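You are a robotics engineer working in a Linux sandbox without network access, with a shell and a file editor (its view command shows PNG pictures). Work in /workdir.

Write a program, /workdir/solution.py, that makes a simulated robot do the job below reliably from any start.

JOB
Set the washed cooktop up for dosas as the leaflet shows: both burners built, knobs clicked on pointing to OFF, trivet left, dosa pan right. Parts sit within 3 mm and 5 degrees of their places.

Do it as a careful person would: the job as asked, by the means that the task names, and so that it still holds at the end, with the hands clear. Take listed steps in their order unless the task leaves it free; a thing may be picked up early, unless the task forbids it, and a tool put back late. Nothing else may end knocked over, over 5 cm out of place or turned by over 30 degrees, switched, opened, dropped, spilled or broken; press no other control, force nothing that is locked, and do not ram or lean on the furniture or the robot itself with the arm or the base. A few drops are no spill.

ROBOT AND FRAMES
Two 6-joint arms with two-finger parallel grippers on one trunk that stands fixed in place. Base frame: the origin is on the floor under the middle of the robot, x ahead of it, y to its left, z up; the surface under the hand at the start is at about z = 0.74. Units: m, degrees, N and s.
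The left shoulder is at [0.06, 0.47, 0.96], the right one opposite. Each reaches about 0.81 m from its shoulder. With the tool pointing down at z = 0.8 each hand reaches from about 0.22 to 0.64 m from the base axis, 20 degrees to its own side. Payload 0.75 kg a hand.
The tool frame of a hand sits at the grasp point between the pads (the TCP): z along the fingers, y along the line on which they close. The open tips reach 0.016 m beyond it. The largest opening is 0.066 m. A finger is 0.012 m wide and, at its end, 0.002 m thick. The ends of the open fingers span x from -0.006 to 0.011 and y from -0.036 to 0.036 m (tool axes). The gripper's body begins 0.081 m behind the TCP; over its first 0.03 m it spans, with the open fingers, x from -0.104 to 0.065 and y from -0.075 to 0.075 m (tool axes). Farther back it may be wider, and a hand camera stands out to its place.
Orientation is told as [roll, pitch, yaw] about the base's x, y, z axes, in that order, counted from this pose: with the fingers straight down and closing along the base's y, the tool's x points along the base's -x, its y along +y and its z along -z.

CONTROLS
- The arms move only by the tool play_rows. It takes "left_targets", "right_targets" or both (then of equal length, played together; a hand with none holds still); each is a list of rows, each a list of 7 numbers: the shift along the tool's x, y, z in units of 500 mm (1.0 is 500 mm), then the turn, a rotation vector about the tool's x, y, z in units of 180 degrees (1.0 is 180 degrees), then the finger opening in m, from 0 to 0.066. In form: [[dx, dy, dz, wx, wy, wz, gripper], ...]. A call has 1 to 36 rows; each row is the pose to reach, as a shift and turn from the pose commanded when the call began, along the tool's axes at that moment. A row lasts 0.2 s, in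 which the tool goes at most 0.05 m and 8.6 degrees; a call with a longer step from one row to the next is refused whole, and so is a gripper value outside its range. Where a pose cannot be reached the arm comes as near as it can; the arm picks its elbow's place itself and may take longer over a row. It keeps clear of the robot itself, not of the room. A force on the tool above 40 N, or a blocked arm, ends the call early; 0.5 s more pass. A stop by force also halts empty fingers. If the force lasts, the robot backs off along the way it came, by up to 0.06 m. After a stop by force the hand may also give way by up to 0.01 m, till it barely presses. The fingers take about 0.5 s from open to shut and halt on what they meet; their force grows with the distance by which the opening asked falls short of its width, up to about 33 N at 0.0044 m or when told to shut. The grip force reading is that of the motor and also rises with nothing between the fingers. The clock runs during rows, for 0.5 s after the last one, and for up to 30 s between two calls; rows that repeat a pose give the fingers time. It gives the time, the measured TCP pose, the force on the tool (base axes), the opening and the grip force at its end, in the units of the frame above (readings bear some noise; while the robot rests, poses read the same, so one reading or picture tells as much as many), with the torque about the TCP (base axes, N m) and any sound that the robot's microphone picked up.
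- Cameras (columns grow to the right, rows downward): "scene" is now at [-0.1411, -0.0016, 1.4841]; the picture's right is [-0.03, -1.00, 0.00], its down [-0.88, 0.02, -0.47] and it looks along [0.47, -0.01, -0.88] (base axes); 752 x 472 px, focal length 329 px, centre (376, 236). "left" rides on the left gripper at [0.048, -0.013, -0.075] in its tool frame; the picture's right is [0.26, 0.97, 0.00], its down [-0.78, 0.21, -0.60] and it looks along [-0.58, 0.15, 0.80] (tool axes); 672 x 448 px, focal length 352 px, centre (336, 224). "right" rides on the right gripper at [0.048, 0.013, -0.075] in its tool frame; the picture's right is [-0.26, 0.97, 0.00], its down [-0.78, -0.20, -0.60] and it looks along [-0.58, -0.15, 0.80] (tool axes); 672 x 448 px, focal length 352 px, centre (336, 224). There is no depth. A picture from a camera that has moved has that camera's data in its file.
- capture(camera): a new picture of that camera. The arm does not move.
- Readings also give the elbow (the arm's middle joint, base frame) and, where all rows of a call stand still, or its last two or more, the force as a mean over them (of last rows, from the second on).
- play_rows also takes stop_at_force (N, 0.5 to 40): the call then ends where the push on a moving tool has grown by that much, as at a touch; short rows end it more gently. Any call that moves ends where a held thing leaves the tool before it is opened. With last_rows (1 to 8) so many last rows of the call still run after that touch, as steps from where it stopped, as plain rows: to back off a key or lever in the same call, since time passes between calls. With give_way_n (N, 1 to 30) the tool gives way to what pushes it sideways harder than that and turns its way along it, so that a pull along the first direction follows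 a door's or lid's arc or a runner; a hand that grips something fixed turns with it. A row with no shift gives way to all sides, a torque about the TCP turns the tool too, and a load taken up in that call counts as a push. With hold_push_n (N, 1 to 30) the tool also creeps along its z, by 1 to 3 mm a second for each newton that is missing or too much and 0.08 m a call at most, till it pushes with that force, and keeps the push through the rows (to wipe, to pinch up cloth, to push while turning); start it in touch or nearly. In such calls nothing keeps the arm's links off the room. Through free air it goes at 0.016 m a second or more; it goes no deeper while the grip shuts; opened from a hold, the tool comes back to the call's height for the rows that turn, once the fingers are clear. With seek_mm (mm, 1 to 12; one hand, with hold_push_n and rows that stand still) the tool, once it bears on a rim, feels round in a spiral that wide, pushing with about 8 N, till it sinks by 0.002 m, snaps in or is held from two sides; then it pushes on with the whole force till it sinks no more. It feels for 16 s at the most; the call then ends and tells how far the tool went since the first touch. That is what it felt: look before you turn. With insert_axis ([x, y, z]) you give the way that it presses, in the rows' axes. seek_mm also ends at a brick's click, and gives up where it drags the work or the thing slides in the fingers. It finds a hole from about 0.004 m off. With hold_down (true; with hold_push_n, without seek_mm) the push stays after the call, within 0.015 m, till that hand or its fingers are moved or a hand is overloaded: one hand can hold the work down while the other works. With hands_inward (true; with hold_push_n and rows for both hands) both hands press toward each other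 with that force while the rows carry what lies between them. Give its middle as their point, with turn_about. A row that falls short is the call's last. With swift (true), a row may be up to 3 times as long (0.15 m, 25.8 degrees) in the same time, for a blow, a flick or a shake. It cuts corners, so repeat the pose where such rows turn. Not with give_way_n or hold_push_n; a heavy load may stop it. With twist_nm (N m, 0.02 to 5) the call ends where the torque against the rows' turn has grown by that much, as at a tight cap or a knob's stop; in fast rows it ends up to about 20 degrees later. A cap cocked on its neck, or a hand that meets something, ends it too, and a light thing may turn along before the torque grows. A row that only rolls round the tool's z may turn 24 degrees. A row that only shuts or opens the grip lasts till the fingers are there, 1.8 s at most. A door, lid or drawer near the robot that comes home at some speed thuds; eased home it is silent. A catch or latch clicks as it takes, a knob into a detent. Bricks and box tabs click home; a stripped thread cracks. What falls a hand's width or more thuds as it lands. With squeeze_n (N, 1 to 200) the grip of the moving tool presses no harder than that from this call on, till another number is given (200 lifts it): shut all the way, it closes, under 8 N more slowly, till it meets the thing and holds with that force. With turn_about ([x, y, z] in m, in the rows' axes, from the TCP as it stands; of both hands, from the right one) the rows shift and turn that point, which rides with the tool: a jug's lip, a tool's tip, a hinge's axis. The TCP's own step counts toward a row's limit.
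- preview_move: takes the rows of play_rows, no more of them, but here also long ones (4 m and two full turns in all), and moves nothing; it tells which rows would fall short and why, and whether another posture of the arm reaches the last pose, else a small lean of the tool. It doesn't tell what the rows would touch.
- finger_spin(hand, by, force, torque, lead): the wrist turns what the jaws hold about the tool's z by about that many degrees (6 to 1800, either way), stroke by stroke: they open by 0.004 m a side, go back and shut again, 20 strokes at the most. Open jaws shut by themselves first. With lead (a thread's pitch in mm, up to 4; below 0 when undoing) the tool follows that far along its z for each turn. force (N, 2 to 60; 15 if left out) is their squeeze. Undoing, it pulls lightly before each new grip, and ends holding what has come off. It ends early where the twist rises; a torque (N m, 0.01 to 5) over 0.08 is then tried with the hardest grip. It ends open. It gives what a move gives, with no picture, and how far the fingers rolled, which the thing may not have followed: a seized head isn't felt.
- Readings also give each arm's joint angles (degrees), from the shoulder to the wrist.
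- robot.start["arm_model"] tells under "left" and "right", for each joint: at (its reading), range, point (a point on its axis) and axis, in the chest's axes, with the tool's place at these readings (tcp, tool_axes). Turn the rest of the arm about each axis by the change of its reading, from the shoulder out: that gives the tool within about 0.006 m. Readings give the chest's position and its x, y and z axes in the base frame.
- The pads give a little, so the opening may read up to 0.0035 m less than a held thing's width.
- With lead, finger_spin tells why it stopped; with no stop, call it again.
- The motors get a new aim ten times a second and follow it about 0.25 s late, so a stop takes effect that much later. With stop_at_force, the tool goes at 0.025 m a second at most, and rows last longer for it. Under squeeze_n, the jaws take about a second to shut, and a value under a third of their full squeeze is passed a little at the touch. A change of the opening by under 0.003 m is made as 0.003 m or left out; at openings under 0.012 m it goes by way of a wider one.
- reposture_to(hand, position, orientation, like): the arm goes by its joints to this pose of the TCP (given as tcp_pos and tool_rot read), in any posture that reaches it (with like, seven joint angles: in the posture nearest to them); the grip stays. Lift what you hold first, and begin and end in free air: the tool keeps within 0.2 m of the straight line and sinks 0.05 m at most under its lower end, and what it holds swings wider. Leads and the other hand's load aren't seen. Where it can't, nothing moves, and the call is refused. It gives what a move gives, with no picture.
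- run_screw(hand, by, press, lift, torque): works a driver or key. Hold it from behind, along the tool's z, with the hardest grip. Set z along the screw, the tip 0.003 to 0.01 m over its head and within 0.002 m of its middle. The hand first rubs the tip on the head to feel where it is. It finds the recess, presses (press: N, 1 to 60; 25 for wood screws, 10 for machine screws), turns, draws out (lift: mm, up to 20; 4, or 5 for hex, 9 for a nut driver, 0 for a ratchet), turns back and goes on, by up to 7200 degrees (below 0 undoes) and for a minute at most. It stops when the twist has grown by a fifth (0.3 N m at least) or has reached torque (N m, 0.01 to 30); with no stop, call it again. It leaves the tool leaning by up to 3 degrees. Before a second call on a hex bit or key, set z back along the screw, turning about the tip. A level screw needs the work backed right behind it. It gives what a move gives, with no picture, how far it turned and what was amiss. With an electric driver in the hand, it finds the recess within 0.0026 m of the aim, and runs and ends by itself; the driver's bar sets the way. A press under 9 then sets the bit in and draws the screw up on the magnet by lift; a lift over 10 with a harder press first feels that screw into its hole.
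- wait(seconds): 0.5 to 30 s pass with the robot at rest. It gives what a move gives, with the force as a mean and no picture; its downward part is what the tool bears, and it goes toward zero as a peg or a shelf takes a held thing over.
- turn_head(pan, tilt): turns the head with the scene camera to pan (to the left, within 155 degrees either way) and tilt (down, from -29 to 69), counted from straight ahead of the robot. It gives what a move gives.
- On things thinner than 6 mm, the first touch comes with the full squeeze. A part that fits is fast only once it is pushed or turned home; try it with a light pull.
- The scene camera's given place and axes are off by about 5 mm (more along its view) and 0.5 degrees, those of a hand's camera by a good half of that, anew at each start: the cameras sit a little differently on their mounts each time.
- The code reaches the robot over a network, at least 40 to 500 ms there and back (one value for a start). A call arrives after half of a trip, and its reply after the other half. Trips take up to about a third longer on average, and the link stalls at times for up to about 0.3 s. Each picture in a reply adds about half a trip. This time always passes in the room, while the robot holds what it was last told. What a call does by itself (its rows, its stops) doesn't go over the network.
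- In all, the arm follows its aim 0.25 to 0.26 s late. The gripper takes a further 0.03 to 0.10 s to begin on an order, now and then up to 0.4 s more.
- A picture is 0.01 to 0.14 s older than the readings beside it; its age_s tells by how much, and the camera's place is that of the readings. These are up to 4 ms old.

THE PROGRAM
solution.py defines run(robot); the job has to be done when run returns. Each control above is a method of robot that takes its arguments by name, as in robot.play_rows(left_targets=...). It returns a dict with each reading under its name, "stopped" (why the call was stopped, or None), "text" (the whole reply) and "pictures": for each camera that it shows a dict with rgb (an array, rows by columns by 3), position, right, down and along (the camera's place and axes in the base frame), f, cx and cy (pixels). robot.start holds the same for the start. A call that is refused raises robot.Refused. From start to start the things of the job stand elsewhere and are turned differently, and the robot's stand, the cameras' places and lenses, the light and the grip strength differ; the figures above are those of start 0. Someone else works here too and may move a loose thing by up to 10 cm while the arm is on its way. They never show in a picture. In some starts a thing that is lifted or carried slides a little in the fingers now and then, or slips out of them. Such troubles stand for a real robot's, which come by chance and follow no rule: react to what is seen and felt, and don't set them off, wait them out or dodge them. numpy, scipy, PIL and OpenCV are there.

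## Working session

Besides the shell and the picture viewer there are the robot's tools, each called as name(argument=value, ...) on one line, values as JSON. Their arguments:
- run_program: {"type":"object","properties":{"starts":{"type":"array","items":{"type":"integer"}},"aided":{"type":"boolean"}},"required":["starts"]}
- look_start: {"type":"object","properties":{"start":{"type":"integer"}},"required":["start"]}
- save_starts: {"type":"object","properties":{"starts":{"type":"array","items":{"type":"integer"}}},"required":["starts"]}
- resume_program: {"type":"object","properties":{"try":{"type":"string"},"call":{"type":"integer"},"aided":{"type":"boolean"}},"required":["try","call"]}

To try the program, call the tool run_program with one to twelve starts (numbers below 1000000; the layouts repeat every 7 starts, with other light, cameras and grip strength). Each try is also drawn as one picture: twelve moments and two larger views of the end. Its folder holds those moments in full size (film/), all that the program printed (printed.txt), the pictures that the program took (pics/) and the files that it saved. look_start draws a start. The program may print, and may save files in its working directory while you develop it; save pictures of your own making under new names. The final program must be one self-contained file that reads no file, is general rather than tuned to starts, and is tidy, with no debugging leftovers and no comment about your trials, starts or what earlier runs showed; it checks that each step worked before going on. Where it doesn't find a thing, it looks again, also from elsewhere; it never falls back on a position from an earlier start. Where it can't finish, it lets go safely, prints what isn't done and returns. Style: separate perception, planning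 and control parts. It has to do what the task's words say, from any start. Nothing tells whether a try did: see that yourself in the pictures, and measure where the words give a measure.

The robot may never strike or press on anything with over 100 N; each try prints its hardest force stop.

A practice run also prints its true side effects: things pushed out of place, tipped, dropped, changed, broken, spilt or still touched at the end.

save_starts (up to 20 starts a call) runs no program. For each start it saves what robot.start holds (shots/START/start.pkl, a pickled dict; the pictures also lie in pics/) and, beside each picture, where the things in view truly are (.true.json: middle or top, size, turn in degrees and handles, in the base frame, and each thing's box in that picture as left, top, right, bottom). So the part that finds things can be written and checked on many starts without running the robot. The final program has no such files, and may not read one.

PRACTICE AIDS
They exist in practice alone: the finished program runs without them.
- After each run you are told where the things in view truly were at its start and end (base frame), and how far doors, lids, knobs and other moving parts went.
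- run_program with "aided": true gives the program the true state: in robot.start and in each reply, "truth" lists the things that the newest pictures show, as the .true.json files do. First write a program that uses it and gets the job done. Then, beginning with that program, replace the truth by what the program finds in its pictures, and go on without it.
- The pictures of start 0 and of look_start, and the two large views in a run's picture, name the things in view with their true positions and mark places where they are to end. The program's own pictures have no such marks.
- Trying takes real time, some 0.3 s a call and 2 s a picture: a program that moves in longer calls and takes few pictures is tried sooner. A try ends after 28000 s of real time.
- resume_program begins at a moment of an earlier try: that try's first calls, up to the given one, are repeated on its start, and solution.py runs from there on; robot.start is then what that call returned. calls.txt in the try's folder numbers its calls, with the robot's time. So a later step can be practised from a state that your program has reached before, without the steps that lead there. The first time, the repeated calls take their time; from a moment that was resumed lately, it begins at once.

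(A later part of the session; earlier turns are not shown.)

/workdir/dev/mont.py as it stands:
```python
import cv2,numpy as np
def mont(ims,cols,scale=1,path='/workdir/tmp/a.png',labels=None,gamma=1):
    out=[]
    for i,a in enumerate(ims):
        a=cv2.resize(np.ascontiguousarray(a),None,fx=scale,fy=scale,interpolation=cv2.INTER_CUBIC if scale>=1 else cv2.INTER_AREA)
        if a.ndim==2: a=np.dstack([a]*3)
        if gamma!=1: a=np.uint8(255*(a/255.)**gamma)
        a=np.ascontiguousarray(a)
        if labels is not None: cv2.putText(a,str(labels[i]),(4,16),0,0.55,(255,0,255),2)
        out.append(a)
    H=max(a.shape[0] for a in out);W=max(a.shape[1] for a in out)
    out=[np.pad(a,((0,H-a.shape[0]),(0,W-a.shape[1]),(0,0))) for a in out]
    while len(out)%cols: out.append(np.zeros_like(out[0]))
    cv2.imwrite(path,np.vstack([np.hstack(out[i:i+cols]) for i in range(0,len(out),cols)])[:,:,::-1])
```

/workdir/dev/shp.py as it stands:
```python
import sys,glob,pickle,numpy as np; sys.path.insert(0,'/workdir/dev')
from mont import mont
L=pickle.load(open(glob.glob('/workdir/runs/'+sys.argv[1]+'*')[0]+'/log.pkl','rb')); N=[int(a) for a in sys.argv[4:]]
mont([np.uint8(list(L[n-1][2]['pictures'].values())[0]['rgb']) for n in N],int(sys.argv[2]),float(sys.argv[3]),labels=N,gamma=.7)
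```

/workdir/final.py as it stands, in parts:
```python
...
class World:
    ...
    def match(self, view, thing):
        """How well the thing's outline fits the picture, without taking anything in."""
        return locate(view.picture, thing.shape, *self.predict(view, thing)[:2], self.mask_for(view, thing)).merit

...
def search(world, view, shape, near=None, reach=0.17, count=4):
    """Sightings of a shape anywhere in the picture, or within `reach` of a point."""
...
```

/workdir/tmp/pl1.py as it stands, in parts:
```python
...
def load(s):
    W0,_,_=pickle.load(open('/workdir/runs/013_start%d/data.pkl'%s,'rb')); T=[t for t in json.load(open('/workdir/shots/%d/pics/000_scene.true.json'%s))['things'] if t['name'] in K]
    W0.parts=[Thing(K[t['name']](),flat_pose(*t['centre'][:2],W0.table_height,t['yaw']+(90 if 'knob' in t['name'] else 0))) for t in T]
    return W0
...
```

run_program(starts=[14,15,16,17,18,19], aided=true)

```text
start 14: the program ran to its end; ended at 1301 s after 507 calls; force stops 0; side effects: none; picture: runs/063_start14/film.png
truly, at the start (base frame, m): burner cup middle [0.351, 0.064, 0.777], turned -77.0 degrees; washed drip tray middle [0.29, 0.222, 0.747], turned -92.0 degrees; brass burner crown middle [0.352, -0.121, 0.748], turned -120.0 degrees; washed pan support middle [0.586, 0.337, 0.755], turned -59.0 degrees; burner cup middle [0.34, -0.023, 0.776], turned -108.0 degrees; washed drip tray middle [0.32, -0.55, 0.747], turned -99.0 degrees; brass burner crown middle [0.257, -0.075, 0.748], turned -92.0 degrees; washed pan support middle [0.412, 0.473, 0.755], turned -39.0 degrees; washed trivet middle [0.291, -0.299, 0.745], turned -61.0 degrees; washed dosa pan middle [0.672, -0.513, 0.753], turned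 2.0 degrees; cooktop knob middle [0.249, 0.061, 0.756], turned -30.0 degrees; cooktop knob middle [0.232, -0.158, 0.756], turned -165.0 degrees
truly, at the end (base frame, m): burner cup middle [0.585, 0.084, 0.8], turned -128.0 degrees; washed drip tray middle [0.587, 0.082, 0.83], turned 46.0 degrees; washed pan support middle [0.583, -0.185, 0.85], turned 45.0 degrees; washed drip tray middle [0.584, -0.186, 0.83], turned 107.0 degrees; brass burner crown middle [0.585, 0.084, 0.838], turned -23.0 degrees; washed pan support middle [0.585, 0.083, 0.85], turned 135.0 degrees; washed trivet middle [0.584, 0.084, 0.866], turned -90.0 degrees; washed dosa pan middle [0.586, -0.184, 0.879], turned -66.0 degrees; cooktop knob middle [0.419, 0.085, 0.853], turned -89.0 degrees; cooktop knob middle [0.419, -0.185, 0.853], turned -90.0 degrees
The cooktop is set up for dosas.

start 15: the program ran to its end; ended at 1334 s after 547 calls; force stops 0; side effects: none; picture: runs/063_start15/film.png
truly, at the start (base frame, m): burner cup middle [0.344, 0.085, 0.776], turned -83.0 degrees; washed drip tray middle [0.288, 0.223, 0.747], turned -90.0 degrees; brass burner crown middle [0.353, -0.101, 0.748], turned -107.0 degrees; washed pan support middle [0.608, 0.325, 0.755], turned -50.0 degrees; burner cup middle [0.347, -0.003, 0.776], turned -85.0 degrees; washed drip tray middle [0.308, -0.495, 0.747], turned -98.0 degrees; brass burner crown middle [0.241, -0.068, 0.748], turned -107.0 degrees; washed pan support middle [0.329, 0.466, 0.755], turned -42.0 degrees; washed trivet middle [0.339, -0.311, 0.745], turned -91.0 degrees; washed dosa pan middle [0.62, -0.458, 0.753], turned -3.0 degrees; cooktop knob middle [0.235, 0.076, 0.756], turned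 -50.0 degrees; cooktop knob middle [0.351, -0.191, 0.756], turned -138.0 degrees
truly, at the end (base frame, m): burner cup middle [0.585, 0.085, 0.8], turned -114.0 degrees; washed drip tray middle [0.586, 0.085, 0.83], turned -71.0 degrees; washed pan support middle [0.586, -0.185, 0.85], turned 45.0 degrees; washed drip tray middle [0.586, -0.185, 0.83], turned 60.0 degrees; brass burner crown middle [0.586, 0.085, 0.838], turned 11.0 degrees; washed pan support middle [0.585, 0.085, 0.85], turned 136.0 degrees; washed trivet middle [0.586, 0.085, 0.866], turned -92.0 degrees; washed dosa pan middle [0.585, -0.187, 0.879], turned -65.0 degrees; cooktop knob middle [0.419, 0.085, 0.853], turned -89.0 degrees; cooktop knob middle [0.419, -0.185, 0.853], turned -90.0 degrees
The cooktop is set up for dosas.

start 16: the program ran to its end; ended at 1323 s after 489 calls; force stops 0; side effects: none; picture: runs/063_start16/film.png
truly, at the start (base frame, m): burner cup middle [0.385, 0.119, 0.776], turned -100.0 degrees; washed drip tray middle [0.328, 0.26, 0.747], turned -88.0 degrees; brass burner crown middle [0.384, -0.092, 0.748], turned -91.0 degrees; washed pan support middle [0.646, 0.378, 0.755], turned -80.0 degrees; burner cup middle [0.39, 0.034, 0.776], turned -87.0 degrees; washed drip tray middle [0.327, -0.429, 0.747], turned -85.0 degrees; brass burner crown middle [0.261, -0.017, 0.748], turned -84.0 degrees; washed pan support middle [0.396, 0.511, 0.755], turned -36.0 degrees; washed trivet middle [0.314, -0.242, 0.745], turned -110.0 degrees; washed dosa pan middle [0.645, -0.43, 0.753], turned -12.0 degrees; cooktop knob middle [0.3, 0.107, 0.756], turned -21.0 degrees; cooktop knob middle [0.289, -0.121, 0.756], turned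 -160.0 degrees
truly, at the end (base frame, m): burner cup middle [0.635, 0.135, 0.8], turned -130.0 degrees; washed drip tray middle [0.638, 0.134, 0.83], turned 60.0 degrees; washed pan support middle [0.635, -0.136, 0.85], turned -135.0 degrees; washed drip tray middle [0.634, -0.136, 0.83], turned -76.0 degrees; brass burner crown middle [0.635, 0.135, 0.838], turned 25.0 degrees; washed pan support middle [0.637, 0.134, 0.85], turned 135.0 degrees; washed trivet middle [0.637, 0.135, 0.866], turned -90.0 degrees; washed dosa pan middle [0.636, -0.135, 0.879], turned -66.0 degrees; cooktop knob middle [0.469, 0.135, 0.853], turned -90.0 degrees; cooktop knob middle [0.469, -0.135, 0.853], turned -91.0 degrees
The cooktop is set up for dosas.

start 17: the program ran to its end; ended at 1362 s after 529 calls; force stops 0; side effects: none; picture: runs/063_start17/film.png
truly, at the start (base frame, m): burner cup middle [0.32, 0.06, 0.776], turned -89.0 degrees; washed drip tray middle [0.28, 0.222, 0.747], turned -91.0 degrees; brass burner crown middle [0.354, -0.118, 0.748], turned -124.0 degrees; washed pan support middle [0.704, 0.391, 0.755], turned -58.0 degrees; burner cup middle [0.351, -0.016, 0.777], turned -91.0 degrees; washed drip tray middle [0.287, -0.525, 0.747], turned -97.0 degrees; brass burner crown middle [0.229, -0.074, 0.748], turned -80.0 degrees; washed pan support middle [0.37, 0.474, 0.755], turned -35.0 degrees; washed trivet middle [0.28, -0.293, 0.745], turned -90.0 degrees; washed dosa pan middle [0.615, -0.484, 0.753], turned -16.0 degrees; cooktop knob middle [0.237, 0.041, 0.756], turned -27.0 degrees; cooktop knob middle [0.232, -0.176, 0.756], turned -172.0 degrees
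truly, at the end (base frame, m): burner cup middle [0.585, 0.085, 0.8], turned -109.0 degrees; washed drip tray middle [0.585, 0.086, 0.83], turned -71.0 degrees; washed pan support middle [0.585, -0.185, 0.85], turned -45.0 degrees; washed drip tray middle [0.585, -0.185, 0.83], turned -167.0 degrees; brass burner crown middle [0.585, 0.085, 0.838], turned 59.0 degrees; washed pan support middle [0.585, 0.085, 0.85], turned 135.0 degrees; washed trivet middle [0.586, 0.086, 0.866], turned -90.0 degrees; washed dosa pan middle [0.584, -0.186, 0.879], turned -65.0 degrees; cooktop knob middle [0.419, 0.085, 0.853], turned -90.0 degrees; cooktop knob middle [0.419, -0.185, 0.853], turned -90.0 degrees
The cooktop is set up for dosas.

start 18: the program ran to its end; ended at 1237 s after 464 calls; force stops 0; side effects: none; picture: runs/063_start18/film.png
truly, at the start (base frame, m): burner cup middle [0.372, 0.129, 0.776], turned -101.0 degrees; washed drip tray middle [0.322, 0.268, 0.747], turned -90.0 degrees; brass burner crown middle [0.375, -0.067, 0.748], turned -125.0 degrees; washed pan support middle [0.702, 0.396, 0.755], turned -62.0 degrees; burner cup middle [0.375, 0.034, 0.776], turned -85.0 degrees; washed drip tray middle [0.336, -0.459, 0.747], turned -90.0 degrees; brass burner crown middle [0.288, -0.023, 0.748], turned -95.0 degrees; washed pan support middle [0.4, 0.527, 0.755], turned -42.0 degrees; washed trivet middle [0.293, -0.246, 0.745], turned -95.0 degrees; washed dosa pan middle [0.648, -0.463, 0.753], turned 7.0 degrees; cooktop knob middle [0.291, 0.063, 0.756], turned -36.0 degrees; cooktop knob middle [0.272, -0.107, 0.756], turned -175.0 degrees
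truly, at the end (base frame, m): burner cup middle [0.635, 0.135, 0.8], turned -131.0 degrees; washed drip tray middle [0.635, 0.134, 0.83], turned 61.0 degrees; washed pan support middle [0.636, -0.134, 0.85], turned -135.0 degrees; washed drip tray middle [0.636, -0.135, 0.83], turned -29.0 degrees; brass burner crown middle [0.636, 0.135, 0.838], turned -5.0 degrees; washed pan support middle [0.636, 0.134, 0.85], turned 135.0 degrees; washed trivet middle [0.636, 0.135, 0.866], turned -90.0 degrees; washed dosa pan middle [0.635, -0.136, 0.879], turned -65.0 degrees; cooktop knob middle [0.469, 0.135, 0.853], turned -89.0 degrees; cooktop knob middle [0.469, -0.135, 0.853], turned -89.0 degrees
The cooktop is set up for dosas.

start 19: the program ran to its end; ended at 1232 s after 503 calls; force stops 0; side effects: none; picture: runs/063_start19/film.png
truly, at the start (base frame, m): burner cup middle [0.348, 0.085, 0.776], turned -108.0 degrees; washed drip tray middle [0.288, 0.23, 0.747], turned -90.0 degrees; brass burner crown middle [0.341, -0.128, 0.748], turned -126.0 degrees; washed pan support middle [0.613, 0.321, 0.755], turned -93.0 degrees; burner cup middle [0.327, -0.003, 0.776], turned -108.0 degrees; washed drip tray middle [0.299, -0.509, 0.747], turned -105.0 degrees; brass burner crown middle [0.226, -0.068, 0.748], turned -88.0 degrees; washed pan support middle [0.345, 0.455, 0.755], turned -40.0 degrees; washed trivet middle [0.281, -0.291, 0.745], turned -87.0 degrees; washed dosa pan middle [0.624, -0.47, 0.753], turned -6.0 degrees; cooktop knob middle [0.219, 0.051, 0.756], turned -21.0 degrees; cooktop knob middle [0.247, -0.145, 0.756], turned 176.0 degrees
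truly, at the end (base frame, m): burner cup middle [0.586, 0.085, 0.8], turned -157.0 degrees; washed drip tray middle [0.585, 0.085, 0.83], turned -129.0 degrees; washed pan support middle [0.585, -0.185, 0.85], turned -46.0 degrees; washed drip tray middle [0.585, -0.184, 0.83], turned 75.0 degrees; brass burner crown middle [0.586, 0.085, 0.838], turned 33.0 degrees; washed pan support middle [0.585, 0.086, 0.85], turned 135.0 degrees; washed trivet middle [0.587, 0.085, 0.866], turned -90.0 degrees; washed dosa pan middle [0.586, -0.185, 0.879], turned -66.0 degrees; cooktop knob middle [0.419, 0.085, 0.853], turned -90.0 degrees; cooktop knob middle [0.419, -0.185, 0.853], turned -91.0 degrees
The cooktop is set up for dosas.
```

```bash
cd /workdir; cat > tmp/track.py <<'E'
"""track.py RUN : true offsets of seated parts whenever they change"""
import pickle,sys,glob,numpy as np
np.set_printoptions(suppress=True,linewidth=220,precision=1)
for run in sys.argv[2:]:
  for d in sorted(glob.glob('/workdir/runs/'+run+'*')):
    L=pickle.load(open(d+'/log.pkl','rb')); st=int(d.split('start')[1])%7
    cx,cy=(.635,0) if st in (2,4) else (.585,-.05)
    last={}; out={}
    for n,(name,k,r) in enumerate(L,1):
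        for t in r.get('truth',[]):
            if sys.argv[1] not in t['name']: continue
            c=np.array(t['centre'])
            for s in (1,-1):
                o=(c[:2]-(cx-(0.1657 if 'knob' in t['name'] else 0),cy+s*.135))*1000
                if np.hypot(*o)<15 and c[2]<0.9:
                    v=(round(o[0]),round(o[1]),round(c[2]*1000),round(t['tilt']))
                    if last.get(s)!=v: out.setdefault(s,[]).append('%d:(%d,%d,%d,%d)'%(n,*v))
                    last[s]=v
    for s in out: print(d.split('/')[-1],'L' if s>0 else 'R',*out[s])
E
python3 tmp/track.py tray 063; python3 tmp/track.py support 063; grep -h "=====.*support\|MISFIT.*\(tray\|support\)" runs/063_start1[46]/log.txt | cut -c1-150
```

```text
063_start14 L 100:(4,2,841,7) 101:(3,2,841,7) 103:(2,0,830,0) 111:(2,1,830,0) 112:(1,1,830,0) 113:(0,1,830,0) 118:(1,-2,830,0) 306:(2,-3,830,0)
063_start14 R 137:(-8,-8,892,17) 139:(-4,-8,869,16) 141:(-1,-2,838,5) 142:(-2,-3,838,5) 144:(-1,-1,830,0)
063_start15 L 90:(-13,-1,884,24) 91:(-14,-1,884,24) 92:(1,-2,840,6) 93:(1,-3,841,6) 95:(4,-2,830,0) 104:(3,-2,830,0) 105:(2,-1,830,0) 106:(1,-1,830,0) 108:(1,0,830,0)
063_start15 R 129:(0,-6,882,11) 131:(-1,-6,861,10) 132:(-2,-6,861,10) 133:(1,-4,862,11) 134:(-1,-5,862,11) 135:(1,-4,864,11) 136:(0,-4,866,11) 137:(1,-4,862,11) 138:(1,0,840,5) 139:(2,0,842,5) 141:(3,3,830,0) 152:(0,2,830,0) 153:(-2,1,830,0) 157:(-1,0,830,0) 158:(1,0,830,0)
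063_start16 L 94:(-1,1,844,9) 95:(-2,1,843,8) 97:(-3,-2,830,0) 104:(-5,0,830,0) 107:(-4,0,830,0) 108:(2,0,830,0) 110:(2,-1,830,0) 120:(0,0,830,0) 125:(1,-1,830,0) 337:(3,0,830,0) 341:(3,-1,830,0)
063_start16 R 150:(-2,-2,842,7) 151:(-2,-2,842,8) 153:(0,-3,830,0) 161:(-1,-3,830,0) 162:(-2,-3,830,0) 163:(-3,-3,830,0) 166:(-1,-1,830,0)
063_start17 L 99:(-14,0,884,24) 101:(0,-4,839,6) 102:(0,-4,840,6) 104:(2,-2,830,0) 113:(0,0,830,0) 114:(-1,0,830,0) 116:(-1,1,830,0) 118:(0,1,830,0)
063_start17 R 136:(-9,0,890,15) 138:(-9,0,870,15) 140:(-8,1,870,15) 141:(0,1,838,5) 142:(0,1,839,5) 144:(1,0,830,0) 145:(2,0,830,0) 152:(1,0,830,0) 153:(-1,-1,830,0) 154:(-2,-2,830,0) 158:(0,-1,830,0) 159:(0,0,830,0)
063_start18 L 95:(-2,2,844,9) 96:(-2,2,845,9) 98:(-3,-1,830,0) 108:(-3,0,830,0) 111:(-2,-1,830,0) 112:(-1,-1,830,0) 317:(0,-1,830,0)
063_start18 R 137:(-2,1,842,8) 138:(-2,1,842,7) 140:(2,0,830,0) 152:(1,-1,830,0) 153:(0,-1,830,0) 157:(0,0,830,0) 159:(1,0,830,0)
063_start19 L 102:(-13,-2,883,24) 103:(-13,-2,883,25) 105:(-14,-2,883,24) 106:(-1,0,844,9) 109:(2,2,830,0) 117:(1,2,830,0) 118:(0,2,830,0) 119:(-1,3,830,0) 120:(-2,3,830,0) 123:(0,0,830,0) 377:(1,0,830,0) 381:(0,0,830,0)
063_start19 R 142:(-5,-5,890,15) 144:(-4,-5,869,15) 146:(0,3,838,5) 147:(-1,2,838,5) 149:(-1,2,830,0) 160:(-1,1,830,0) 161:(-2,0,830,0) 164:(0,1,830,0) 336:(0,2,830,0) 340:(0,1,830,0)
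063_start14 R 277:(-1,-2,883,1) 279:(-2,-3,860,1) 280:(-2,-2,860,1) 281:(-2,-1,852,1) 282:(-2,0,852,0) 284:(-2,0,850,0)
063_start14 L 300:(1,-3,884,0) 302:(0,-3,862,0) 304:(1,-3,851,0) 305:(1,-2,852,0) 306:(2,-3,853,0) 307:(2,-2,852,0) 308:(2,-2,850,0) 320:(2,-2,855,0) 322:(-1,-2,854,0) 323:(0,-2,853,0) 325:(0,-2,850,0)
063_start15 R 311:(2,-2,883,1) 313:(2,-2,861,0) 314:(2,-1,861,0) 315:(1,0,852,1) 317:(1,0,850,0)
063_start15 L 333:(1,-1,885,0) 335:(4,0,867,0) 336:(5,-1,867,1) 337:(3,-1,852,1) 339:(3,0,852,1) 351:(3,0,857,1) 352:(3,1,856,1) 353:(2,1,853,0) 354:(0,1,851,0) 355:(1,0,852,0) 357:(0,0,850,0)
063_start16 R 301:(1,-1,888,0) 302:(2,0,888,1) 303:(0,-2,864,0) 304:(0,-3,864,0) 305:(0,-1,851,0) 307:(0,-1,850,0)
063_start16 L 321:(0,-1,886,0) 322:(1,-2,886,0) 323:(3,-1,863,0) 325:(3,-1,852,0) 327:(3,-1,850,0) 337:(3,0,850,0) 338:(3,0,853,0) 339:(2,0,853,0) 340:(2,-2,853,0) 341:(1,-1,852,0) 342:(1,-2,853,0) 343:(2,0,853,1) 344:(2,-1,854,0) 346:(2,-1,850,0)
063_start17 R 311:(0,1,883,1) 313:(-1,2,863,1) 315:(1,2,851,1) 317:(0,2,851,1) 319:(0,2,850,0) 331:(-1,2,853,0) 333:(-2,1,851,0) 334:(0,0,851,0) 336:(0,0,850,0)
063_start17 L 350:(0,1,883,0) 352:(-1,0,862,0) 354:(1,-1,852,0) 355:(2,-1,853,0) 356:(0,-1,853,1) 357:(0,0,853,1) 358:(0,-1,854,1) 361:(0,0,850,0)
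063_start18 R 293:(2,0,885,0) 295:(3,1,862,1) 297:(1,1,852,0) 299:(1,1,850,0)
063_start18 L 313:(-1,-2,885,0) 315:(0,1,861,0) 317:(1,1,853,0) 318:(0,0,852,1) 319:(1,-1,853,1) 321:(1,-1,850,0)
063_start19 R 315:(1,1,880,1) 317:(-1,2,863,1) 319:(0,2,851,0) 320:(-1,2,851,0) 321:(1,3,852,0) 322:(0,3,852,0) 324:(0,3,850,0) 335:(0,3,851,0) 336:(0,3,854,0) 337:(0,3,855,0) 338:(-1,0,852,1) 339:(1,0,852,1) 340:(-1,0,852,1) 341:(0,0,852,1) 343:(0,0,850,0)
063_start19 L 357:(0,-1,883,0) 359:(1,-1,863,0) 360:(1,-2,863,0) 361:(0,0,854,0) 362:(0,0,851,0) 364:(2,-1,854,0) 366:(2,-1,850,0) 377:(3,-1,850,0) 378:(3,-1,854,0) 380:(0,0,851,0) 381:(-1,1,854,0) 382:(0,1,852,0) 384:(0,1,850,0)
[106 305s] MISFIT left drip tray [2.44 0.45 0.4 ] lean 0.214 yaw 0
[123 350s] MISFIT left drip tray [ 0.94 -1.86  0.27] lean 0.22 yaw 0
[148 421s] MISFIT right drip tray [-0.87 -0.93  0.23] lean 0.138 yaw 0
[248 653s] ===== right pan support left  tilt 18 18 w 53.5 cost 7.95 goal [-148.    0.   -0.] 75
[266 696s] ===== right pan support right  tilt 0 0 w 53.5 cost 0.683 goal [  -0.42 -135.48    1.  ] 135
[288 751s] MISFIT right pan support [-1.26  1.12  0.22] lean 0.0678 yaw -0.213
[288 751s] ===== left pan support left  tilt 30 30 w 53.5 cost 2.53 goal [  0.47 133.98   1.  ] -135
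[311 811s] MISFIT left pan support [-0.32 -3.11  0.45] lean 0.0846 yaw 0.529
[311 811s] ===== left pan support left adjust tilt 30 30 w 53.5 cost 2.28 goal [  0.46 133.98   1.  ] -135
[328 849s] MISFIT left pan support [-0.51 -1.73  0.62] lean 0.068 yaw -0.231
[100 294s] MISFIT left drip tray [-2.89 -2.08  0.26] lean 0.193 yaw 0
[115 336s] MISFIT left drip tray [ 2.27 -0.31  0.25] lean 0.202 yaw 0
[130 378s] MISFIT left drip tray [ 1.43 -1.32  0.84] lean 0.208 yaw 0
[156 450s] MISFIT right drip tray [-0.26 -2.63  0.05] lean 0.275 yaw 0
[171 492s] MISFIT right drip tray [-1.18 -1.39  0.05] lean 0.289 yaw 0
[271 744s] ===== right pan support left  tilt 12 12 w 53.5 cost 9.49 goal [-148.   -0.    0.] -15
[291 795s] ===== right pan support right  tilt 24 24 w 53.5 cost 2.38 goal [  -0.58 -135.69    1.  ] -45
[310 844s] MISFIT right pan support [-0.89 -0.12  0.42] lean 0.0981 yaw -0.202
[310 844s] ===== left pan support left  tilt 30 30 w 53.5 cost 2.67 goal [  0.74 134.34   1.  ] -135
[330 902s] MISFIT left pan support [ 1.25 -2.7   0.21] lean 0.18 yaw 0.105
[330 902s] ===== left pan support left adjust tilt 30 30 w 53.5 cost 2.41 goal [  0.74 134.34   1.  ] -135
[349 945s] MISFIT left pan support [ 0.72 -1.73  0.33] lean 0.0886 yaw 0.374
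```

```bash
cd /workdir; for s in 14 15 16 17 18 19; do echo "== $s"; grep -h "TRUTH.*Support\|laid\|=====.*support" runs/063_start$s/log.txt | awk '/=====/{on=/left pan/} on' | grep -v "before\|lifted" | sed 's/z \[[^]]*\]//; s/Support//' | cut -c1-140 | head -9; done
```

```text
== 14
[288 751s] ===== left pan support left  tilt 30 30 w 53.5 cost 2.53 goal [  0.47 133.98   1.  ] -135
[303 792s] TRUTH hover  [585.  82. 862.]  yaw 136 tilt 0 | est-true [6.93 0.52 1.26] dyaw -0.951 lean 0.152
[306 799s] laid [-0.06 -0.64  1.98] [-0.   -0.19 -0.1 ]
[307 799s] TRUTH down  [587.  83. 852.]  yaw 136 tilt 0 | est-true [ 7.37 -0.69  1.07] dyaw -0.981 lean 0.186
[311 811s] TRUTH left  [587.  83. 850.]  yaw 136 tilt 0 | est-true [ 8.99 -1.49  1.66] dyaw -0.544 lean 0.0796
[311 811s] ===== left pan support left adjust tilt 30 30 w 53.5 cost 2.28 goal [  0.46 133.98   1.  ] -135
[323 837s] laid [-0.34 -0.14  2.15] [0.03 0.31 0.11]
[324 837s] TRUTH down  [585.  83. 853.]  yaw 135 tilt 0 | est-true [8.11 0.95 0.07] dyaw -0.671 lean 0.288
[328 849s] TRUTH left  [585.  83. 850.]  yaw 135 tilt 0 | est-true [ 9.79 -0.27  1.79] dyaw -0.284 lean 0.0562
== 15
[321 791s] ===== left pan support left  tilt 24 24 w 53.5 cost 2.36 goal [  0.38 134.66   1.  ] -135
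[336 830s] TRUTH hover  [590.  84. 867.]  yaw 136 tilt 1 | est-true [-5.32 -1.34  1.37] dyaw -1.16 lean 0.0694
[337 833s] laid [ 0.6  -0.27  1.74] [ 0.17 -0.12 -0.12]
[338 833s] TRUTH down  [588.  84. 852.]  yaw 136 tilt 1 | est-true [-4.06 -2.18  1.36] dyaw -1.23 lean 0.24
[342 845s] TRUTH left  [588.  85. 852.]  yaw 136 tilt 1 | est-true [-1.94 -3.04  0.96] dyaw -0.449 lean 0.904
[342 845s] ===== left pan support left adjust tilt 30 30 w 53.5 cost 1.86 goal [  0.37 134.65   1.  ] -135
[355 871s] laid [ 0.3  -0.61  1.73] [ 0.49 -0.04 -0.6 ]
[356 871s] TRUTH down  [586.  85. 852.]  yaw 136 tilt 0 | est-true [-3.89 -1.58  1.29] dyaw -1.06 lean 0.701
[360 883s] TRUTH left  [585.  85. 850.]  yaw 136 tilt 0 | est-true [-1.63 -2.2   1.77] dyaw -0.394 lean 0.0999
== 16
[310 844s] ===== left pan support left  tilt 30 30 w 53.5 cost 2.67 goal [  0.74 134.34   1.  ] -135
[324 886s] TRUTH hover  [638. 134. 863.]  yaw 135 tilt 0 | est-true [-3.44 -3.01  2.21] dyaw -0.283 lean 0.156
[325 889s] laid [0.34 0.08 2.05] [-0.05 -0.03  0.06]
[326 889s] TRUTH down  [638. 134. 852.]  yaw 135 tilt 0 | est-true [-3.2  -3.72  2.18] dyaw -0.371 lean 0.0812
[330 902s] TRUTH left  [638. 134. 850.]  yaw 135 tilt 0 | est-true [-1.45 -4.1   2.35] dyaw -0.232 lean 0.188
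[330 902s] ===== left pan support left adjust tilt 30 30 w 53.5 cost 2.41 goal [  0.74 134.34   1.  ] -135
[344 933s] laid [ 0.28 -0.16  3.55] [-0.07  0.04 -0.36]
[345 933s] TRUTH down  [637. 134. 854.]  yaw 135 tilt 0 | est-true [-2.73 -3.47  1.71] dyaw -0.17 lean 0.214
[349 945s] TRUTH left  [637. 134. 850.]  yaw 135 tilt 0 | est-true [-1.59 -3.78  2.45] dyaw 0.0405 lean 0.1
== 17
[339 870s] ===== left pan support left  tilt 24 24 w 53.5 cost 2.21 goal [ -0.11 135.23   1.  ] -135
[353 910s] TRUTH hover  [584.  85. 862.]  yaw 136 tilt 0 | est-true [-3.7   1.71  0.34] dyaw -0.621 lean 0.454
[359 924s] laid [-0.15 -0.67  3.92] [-0.04 -0.01 -0.06]
[360 924s] TRUTH down  [585.  84. 854.]  yaw 135 tilt 1 | est-true [-3.7   1.31  0.09] dyaw 0.0863 lean 0.0352
[364 936s] TRUTH left  [585.  85. 850.]  yaw 135 tilt 0 | est-true [-2.87  0.59  0.5 ] dyaw 0.497 lean 0.0471
[378 977s] laid [-0.31 -0.19  2.59] [-0.07  0.03 -0.13]
[397 1024s] laid [ 0.29 -0.27  3.92] [-0.26 -0.21 -0.14]
== 18
[302 806s] ===== left pan support left  tilt 30 30 w 53.5 cost 2.46 goal [ -0.21 134.57   1.  ] -135
[316 846s] TRUTH hover  [635. 136. 861.]  yaw 135 tilt 0 | est-true [-3.71  3.61  2.57] dyaw 0.0811 lean 0.37
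[319 853s] laid [-0.33  0.2   3.63] [ 0.29 -0.14 -0.1 ]
[320 853s] TRUTH down  [636. 134. 853.]  yaw 135 tilt 1 | est-true [-4.32  4.05  2.95] dyaw 0.299 lean 0.371
[324 865s] TRUTH left  [636. 134. 850.]  yaw 135 tilt 0 | est-true [-3.36  3.23  2.9 ] dyaw 0.642 lean 0.199
[341 916s] laid [-0.13 -0.54  2.03] [-0.09 -0.23  0.04]
[360 963s] laid [-0.37 -0.07  2.69] [ 0.06 -0.07  0.07]
== 19
[346 833s] ===== left pan support left  tilt 24 24 w 53.5 cost 2.19 goal [  0.21 135.11   1.  ] -135
[360 870s] TRUTH hover  [586.  83. 863.]  yaw 135 tilt 0 | est-true [1.64 0.03 1.96] dyaw -0.167 lean 0.151
[364 878s] laid [ 0.11 -0.41  3.83] [-0.1  -0.15 -0.03]
[365 878s] TRUTH down  [587.  84. 854.]  yaw 135 tilt 0 | est-true [ 1.06 -0.25  1.9 ] dyaw -0.11 lean 0.187
[369 889s] TRUTH left  [587.  84. 850.]  yaw 135 tilt 0 | est-true [ 2.94 -0.83  2.  ] dyaw 0.302 lean 0.0871
[369 889s] ===== left pan support left adjust tilt 24 24 w 53.5 cost 2.06 goal [  0.22 135.11   1.  ] -135
[382 915s] laid [-0.06  0.    1.87] [0.05 0.08 0.01]
[383 915s] TRUTH down  [585.  86. 852.]  yaw 135 tilt 0 | est-true [ 1.82 -0.76  2.24] dyaw -0.505 lean 0.182
[387 926s] TRUTH left  [585.  86. 850.]  yaw 135 tilt 0 | est-true [ 2.52 -1.03  2.11] dyaw -0.282 lean 0.0594
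```

```bash
cd /workdir; for s in 14 15 16 17 18 19; do echo "== $s: $(grep -c '=====' runs/063_start$s/log.txt) moves"; grep -h "SETBACK\|MISSING\|STOP\|WIDER\|REFUSED\|thud" runs/063_start$s/log.txt | cut -c1-120;  grep -h MISFIT runs/063_start$s/log.txt | awk '{k=$4" "$5" "$6; sub(/\[.*/,"",k); n[k]++; if(!(k in o)){o[k]=++i; nm[i]=k}} END{for(j=1;j<=i;j++) if(n[nm[j]]>1) printf "%s x%d; ",nm[j],n[nm[j]]; print ""}'; done
```

```text
== 14: 16 moves
left drip tray x2; left pan support x2; left trivet  x3; 
== 15: 18 moves
left drip tray x2; right drip tray x2; right knob  x2; left pan support x2; left trivet  x3; right dosa pan x2; 
== 16: 17 moves
left drip tray x3; right drip tray x2; left pan support x2; left trivet  x2; 
== 17: 17 moves
left drip tray x2; right drip tray x2; right knob  x2; right pan support x2; left trivet  x2; right dosa pan x2; 
== 18: 15 moves
[252 687s] STOP play_rows stopped in row 2 (right hand): it sank and bears again, or is held from two sides; the command
left drip tray x2; right drip tray x2; left trivet  x2; 
== 19: 19 moves
[86 246s] MISSING drip tray [290.48 230.31 742.59]
[86 246s] SETBACK the drip tray is not where it was
left drip tray x2; right drip tray x2; right pan support x2; left pan support x2; left trivet  x2; 
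```

```bash
cd /workdir; cat > tmp/bias.py <<'E'
import re,sys,glob,numpy as np
np.set_printoptions(suppress=True,linewidth=220,precision=1,sign=' ')
R={}
for run in sys.argv[1:]:
  for d in sorted(glob.glob('/workdir/runs/'+run+'*')):
    cur=None
    for l in open(d+'/log.txt'):
        if '=====' in l:
            w=l.split('===== ')[1]; m=re.match(r'(left|right) (.*?) (left|right) (adjust)? ?tilt (\S+) (\S+)',w); cur=dict(side=m[1],kind=m[2],hand=m[3],adj=bool(m[4]),tilt=float(m[6]),stop='-148' in w)
        m=re.search(r'TRUTH (hover|down|left) \w+ \[(.*?)\].*est-true \[(.*?)\]',l)
        if m and cur: cur[m[1]]=(np.array(m[2].split(),float),np.array(m[3].split(),float))
        if m and cur and m[1]=='left' and 'down' in cur and not cur['stop']:
            st=int(d.split('start')[1])%7; cx,cy=(635,0) if st in (2,4) else (585,-50)
            g=np.array([cx-(165.7 if cur['kind']=='knob' else 0),cy+(135 if cur['side']=='left' else -135)])
            h=g-np.array([60,470 if cur['hand']=='left' else -470]); h/=np.hypot(*h); A=np.array([h,[-h[1],h[0]]])
            R.setdefault((cur['kind'],cur['hand'],cur['adj']),[]).append(np.r_[int(d.split('start')[1]),cur['tilt'],A@(cur['down'][1]-cur['left'][1])[:2],(cur['down'][1]-cur['left'][1])[2],A@(cur['left'][0]-cur['down'][0])[:2],A@(cur['left'][0][:2]-g)]); cur=None
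for k in sorted(R):
    a=np.array(R[k]); print(k,len(a),'tilt',a[:,1].mean().round(),'| est bias along,aside,z',a[:,2:5].mean(0),'sd',a[:,2:5].std(0),'| release',a[:,5:7].mean(0),'sd',a[:,5:7].std(0),'| final',a[:,7:].mean(0),'sd',a[:,7:].std(0))
E
python3 tmp/bias.py 063 059
```

```text
Traceback (most recent call last):
  File "/workdir/tmp/bias.py", line 15, in <module>
    h=g-np.array([60,470 if cur['hand']=='left' else -470]); h/=np.hypot(*h); A=np.array([h,[-h[1],h[0]]])
                                                             ^^^^^^^^^^^^^^^
numpy._core._exceptions._UFuncOutputCastingError: Cannot cast ufunc 'divide' output from dtype('float64') to dtype('int64') with casting rule 'same_kind'
```

```bash
cd /workdir; sed -i 's/h=g-np.array(\[60,/h=g-np.array([60.,/' tmp/bias.py; python3 tmp/bias.py 063 059
```

```text
('burner crown', 'left', False) 10 tilt 26.0 | est bias along,aside,z [-0.3 -0.5 -1.5] sd [ 0.6  0.7  0.4] | release [-0.1  0.1] sd [ 0.4  0.4] | final [ 0.5  0.2] sd [ 0.4  0.4]
('burner crown', 'right', False) 10 tilt 23.0 | est bias along,aside,z [-0.2  0.2 -1.4] sd [ 0.7  0.3  0.5] | release [-0.  -0.1] sd [ 0.4  0.3] | final [ 0.2 -0. ] sd [ 0.6  0.5]
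('burner cup', 'left', False) 10 tilt 26.0 | est bias along,aside,z [-0.1  0.3 -0.9] sd [ 0.6  0.7  0.3] | release [-0.3  0.1] sd [ 0.5  0.3] | final [ 0.2  0. ] sd [ 0.4  0.5]
('burner cup', 'right', False) 10 tilt 18.0 | est bias along,aside,z [ 0.1  0.2 -0.8] sd [ 1.   1.1  0.3] | release [-0.6 -0. ] sd [ 0.6  0.6] | final [ 0. -0.] sd [ 0.3  0.6]
('drip tray', 'left', False) 10 tilt 34.0 | est bias along,aside,z [-6.8  0.4 -5.9] sd [ 1.4  1.9  2. ] | release [ 0.4  0.4] sd [ 1.5  2.7] | final [ 0.9  0.2] sd [ 2.   1.9]
('drip tray', 'right', False) 10 tilt 28.0 | est bias along,aside,z [-4.5  0.7 -3.4] sd [ 2.2  3.4  2.3] | release [ 1.2  0. ] sd [ 0.9  1.9] | final [ 0.6 -0.2] sd [ 1.8  1.9]
('knob', 'left', False) 10 tilt 6.0 | est bias along,aside,z [-0.2  0.5 -1.1] sd [ 0.6  1.7  0.8] | release [ 0.1  0.1] sd [ 0.2  0.2] | final [-0.2 -0.2] sd [ 0.  0.]
('knob', 'left', True) 1 tilt 0.0 | est bias along,aside,z [-0.4 -0.2 -2. ] sd [ 0.  0.  0.] | release [ 0.  0.] sd [ 0.  0.] | final [-0.2 -0.2] sd [ 0.  0.]
('knob', 'right', False) 10 tilt 5.0 | est bias along,aside,z [-0.1  0.2 -1.8] sd [ 0.5  1.   0.5] | release [ 0.  0.] sd [ 0.  0.] | final [-0.2  0.2] sd [ 0.  0.]
('knob', 'right', True) 10 tilt 0.0 | est bias along,aside,z [-0.5 -0.8 -2.4] sd [ 0.6  0.7  1.1] | release [ 0.  0.] sd [ 0.  0.] | final [-0.2  0.2] sd [ 0.  0.]
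('pan support', 'left', False) 9 tilt 27.0 | est bias along,aside,z [-1.6 -0.4 -0.6] sd [ 0.5  0.6  1. ] | release [-0.1  0.2] sd [ 0.2  0.3] | final [ 2.   0.4] sd [ 1.   0.9]
('pan support', 'left', True) 7 tilt 27.0 | est bias along,aside,z [-1.4 -0.4 -0.8] sd [ 0.5  0.4  0.6] | release [-0.2  0. ] sd [ 0.3  0.4] | final [ 0.7  0.2] sd [ 1.1  0.8]
('pan support', 'right', False) 9 tilt 6.0 | est bias along,aside,z [-0.6 -0.9 -0.2] sd [ 0.9  1.3  0.5] | release [-0.2 -0. ] sd [ 0.3  0.3] | final [ 0.3  0.5] sd [ 1.   1.5]
('pan support', 'right', True) 3 tilt 0.0 | est bias along,aside,z [ 0.7  0.7 -0.8] sd [ 0.4  0.2  0.2] | release [ 0.  0.] sd [ 0.  0.] | final [-0.5 -0.1] sd [ 0.6  0.2]
('trivet', 'left', False) 9 tilt 24.0 | est bias along,aside,z [-1.3  0.1 -0.3] sd [ 1.4  1.   0.6] | release [ 0.  0.] sd [ 0.  0.] | final [ 1.4 -0.1] sd [ 1.4  1.3]
('trivet', 'left', True) 7 tilt 24.0 | est bias along,aside,z [-0.6  1.4 -0.6] sd [ 0.9  1.   1.1] | release [ 0.2 -0.2] sd [ 0.3  0.4] | final [ 0.9 -1.3] sd [ 1.1  0.9]
```

```bash
cd /workdir; awk -F'[][ ]' '$2>=316 && $2<=330' runs/063_start16/log.txt | grep -v "short" | cut -c1-200; python3 dev/shp.py 063_start16 2 0.9 322 324 330
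```

```text
[316 865s] at grip [ 1.29 -0.17  0.33 -0.06  0.11 -0.37] dz -0.927
[317 867s] gap 54 25.4
[317 867s] aside [ 0.  0. 12.]
[319 870s]   fit left pan support held OK sup 0.733 len 276 sur 0.963 [-0.99 -1.26  0.58 -0.14  0.22 -0.02] sd [0.03 0.17 0.11 0.05 0.05 0.08]
[319 870s] gap 54 in hand [-1.23  0.21  1.67 -0.03  0.35 -0.37] [3.6, -0.1, -3.2]
[319 870s] INHAND lifted true [ 6.88 73.94  9.4 ] est [ 7.47 72.13  9.11]
[319 870s] TRUTH lifted Support [396. 509. 795.] z [779. 811.] yaw -35 tilt 0 | est-true [ 2.7  -2.11  0.95] dyaw -0.773 lean 0.642
[322 882s]   fit left cooktop  BAD sup 0.419 len 40 sur 0.519 [ 0.14 -0.01  0.2  -0.07 -0.03  0.03] sd [0.45 0.27 0.34 0.09 0.12 0.15]
[322 882s]   fit left burner crown  OK sup 0.593 len 495 sur 3.01 [ 0.03 -0.14 -1.6   0.1  -0.85 -0.02] sd [0.05 0.13 0.11 0.17 0.18 0.17]
[322 882s]   fit left pan support held OK sup 0.657 len 276 sur 0.217 [ 0.02 -0.17 -0.12 -0.11 -0.07 -0.03] sd [0.03 0.17 0.1  0.06 0.05 0.08]
[322 882s] gap 54 in hand [-1.21  0.05  1.55 -0.14  0.29 -0.4 ] [-1.2, 1.1, -2.6]
[324 886s]   fit left cooktop  BAD sup 0.245 len 56 sur 1.89 [ 0.22 -0.07  0.75 -0.18 -0.17  0.08] sd [0.45 0.25 0.3  0.11 0.13 0.15]
[324 886s]   fit left burner crown  OK sup 0.626 len 420 sur 0.918 [-0.14  0.09 -0.14  0.07  0.11 -0.  ] sd [0.06 0.13 0.1  0.12 0.13 0.17]
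[324 886s]   fit left pan support held OK sup 0.704 len 276 sur 0.354 [ 0.06 -0.05  0.08  0.01  0.07 -0.01] sd [0.04 0.16 0.1  0.05 0.05 0.09]
[324 886s] INHAND hover true [ 5.36 75.15 11.79] est [ 7.65 72.07  9.05]
[324 886s] TRUTH hover Support [638. 134. 863.] z [847. 879.] yaw 135 tilt 0 | est-true [-3.44 -3.01  2.21] dyaw -0.283 lean 0.156
[325 889s]   settle [ 0.34  0.08 -0.45  0.03 -0.07 -0.03]
[325 889s] laid [0.34 0.08 2.05] [-0.05 -0.03  0.06]
[326 889s] INHAND down true [ 5.94 75.48 11.44] est [ 7.65 72.07  9.05]
[326 889s] TRUTH down Support [638. 134. 852.] z [836. 867.] yaw 135 tilt 0 | est-true [-3.2  -3.72  2.18] dyaw -0.371 lean 0.0812
[330 902s]   fit left cooktop  OK sup 0.746 len 84 sur 0.654 [-0.06  0.37 -0.34  0.06 -0.   -0.01] sd [0.32 0.3  0.38 0.12 0.1  0.11]
[330 902s]   fit left burner crown  OK sup 0.572 len 325 sur 0.318 [0.04 0.09 0.01 0.04 0.   0.  ] sd [0.09 0.1  0.33 0.2  0.21 0.12]
[330 902s]   fit left pan support  OK sup 0.79 len 695 sur 0.855 [-1.2   1.73  0.25  0.1  -0.16  0.1 ] sd [0.04 0.05 0.09 0.07 0.07 0.04]
[330 902s] MISFIT left pan support [ 1.25 -2.7   0.21] lean 0.18 yaw 0.105
[330 902s] TRUTH left Support [638. 134. 850.] z [835. 866.] yaw 135 tilt 0 | est-true [-1.45 -4.1   2.35] dyaw -0.232 lean 0.188
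[330 902s] ===== left pan support left adjust tilt 30 30 w 53.5 cost 2.41 goal [  0.74 134.34   1.  ] -135
```

View /workdir/tmp/a.png

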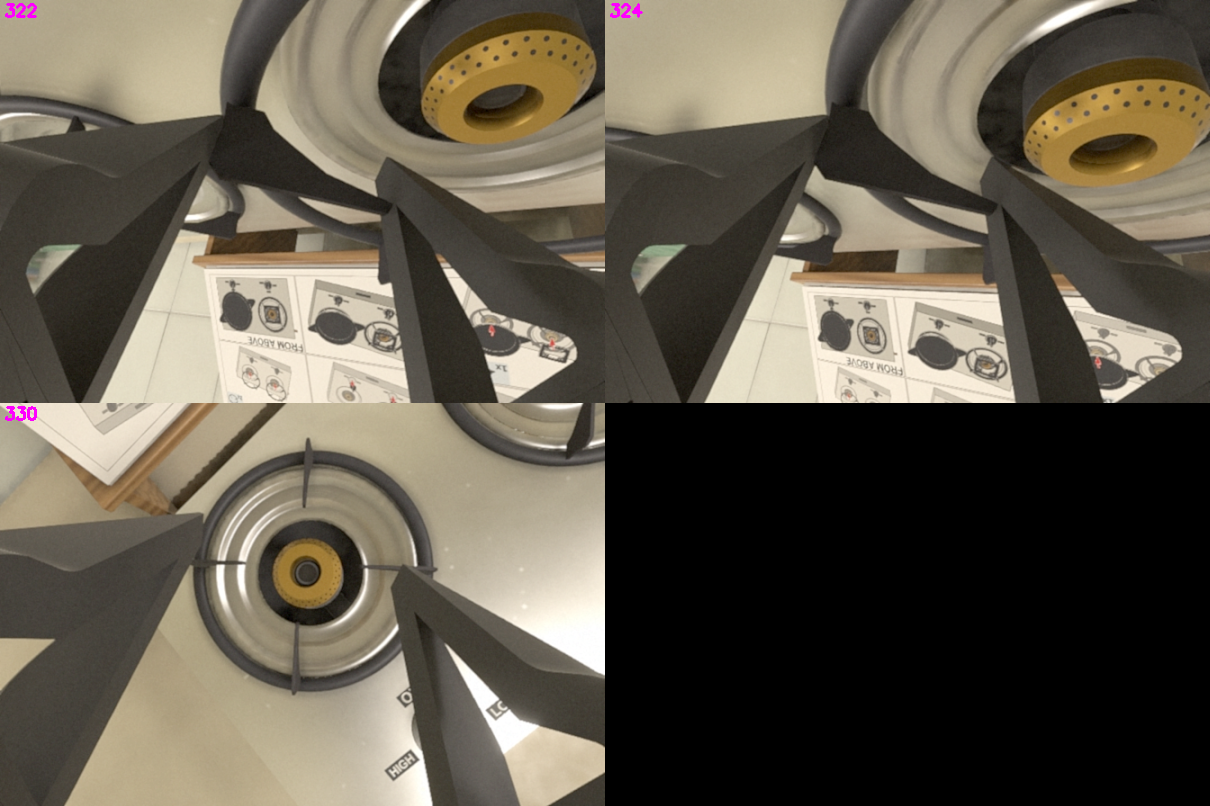

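```bash
cd /workdir; python3 - <<'E'
import re,glob,numpy as np
np.set_printoptions(suppress=True,linewidth=220,precision=2,sign=' ')
R={};F={}
for d in sorted(glob.glob('runs/063*'))+sorted(glob.glob('runs/059*')):
    cur=None
    for l in open(d+'/log.txt'):
        m=re.search(r'MISFIT (left|right) (.*?) \[(.*?)\] lean (\S+)',l)
        if m: R.setdefault(m[2],[]).append([*map(float,m[3].split()),float(m[4])])
        m=re.search(r'===== (\w+) (.*?) (left|right) ',l)
        if m: cur=(m[2],m[3]); seen=0
        m=re.search(r'fit \w+ burner (crown|cup)  OK sup (\S+).*?\[(.*?)\]',l)
        if m and cur and not seen: F.setdefault((cur,m[1]),[]).append([*map(float,m[3].split()),float(m[2])]); seen=1
for k,v in R.items(): print(k,len(v),np.median(v,0),np.std(v,0))
for k,v in F.items(): print(k,len(v),np.mean(v,0),np.std(v,0))
E
```

```text
burner cup 20 [-0.06 -0.15  0.14  0.12] [ 0.3   0.33  0.19  0.06]
drip tray 39 [ 0.94 -0.31  0.31  0.22] [ 1.53  1.46  0.26  0.12]
burner crown 20 [ 0.9  -0.01  0.51  0.8 ] [ 0.49  0.46  0.22  0.25]
knob 31 [-0.6  -0.09  0.68  0.44] [ 0.22  0.38  0.3   0.13]
pan support 28 [ 0.43 -0.74  0.34  0.1 ] [ 1.02  1.44  0.32  0.2 ]
trivet 22 [ 0.65  1.42  0.57  0.21] [ 1.19  1.25  0.35  0.08]
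dosa pan 9 [ 0.69  1.17  0.35  0.45] [ 1.66  5.35  0.12  0.12]
(('burner cup', 'left'), 'cup') 10 [ 0.01 -0.43  0.   -0.04  0.06  0.02  0.82] [ 0.48  1.21  0.94  0.12  0.11  0.04  0.04]
(('burner cup', 'right'), 'cup') 10 [ 0.2  -0.06  0.55  0.06 -0.07  0.01  0.83] [ 0.53  0.46  0.78  0.05  0.17  0.04  0.03]
(('drip tray', 'left'), 'cup') 21 [-0.28  0.03  0.25 -0.05 -0.04  0.01  0.86] [ 0.44  0.26  0.44  0.2   0.08  0.01  0.07]
(('drip tray', 'right'), 'cup') 18 [ 0.18 -0.16  0.03  0.05 -0.04 -0.01  0.82] [ 0.52  0.27  0.5   0.2   0.12  0.03  0.07]
(('burner crown', 'left'), 'crown') 10 [-0.1  -0.36 -1.29  0.15 -0.3  -0.02  0.69] [ 0.19  0.64  0.56  0.31  0.33  0.03  0.05]
(('burner crown', 'right'), 'crown') 10 [ 0.54 -0.01 -1.42  0.07  0.38  0.    0.76] [ 0.69  0.45  0.73  0.27  0.19  0.01  0.02]
(('knob', 'left'), 'crown') 8 [ 0.02  0.37 -0.33 -0.34 -0.36  0.01  0.67] [ 0.21  0.27  0.28  0.25  0.23  0.01  0.04]
(('pan support', 'right'), 'crown') 12 [-0.1   0.23 -0.52 -0.06 -0.01  0.02  0.62] [ 0.33  0.26  0.6   0.33  0.19  0.02  0.05]
(('pan support', 'left'), 'crown') 16 [-0.12 -0.06 -0.42  0.14 -0.08 -0.03  0.61] [ 0.17  0.23  0.76  0.21  0.36  0.02  0.04]
(('trivet', 'left'), 'crown') 16 [-0.03  0.01  0.22 -0.01 -0.01 -0.    0.56] [ 0.11  0.21  0.25  0.02  0.05  0.02  0.05]
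(('knob', 'right'), 'crown') 7 [-0.08  0.09 -0.58 -0.1   0.05 -0.01  0.69] [ 0.21  0.17  0.52  0.25  0.08  0.01  0.05]
(('trivet', 'right'), 'crown') 1 [ 0.16  0.55 -1.21  0.2   0.22  0.08  0.65] [ 0.  0.  0.  0.  0.  0.  0.]
```

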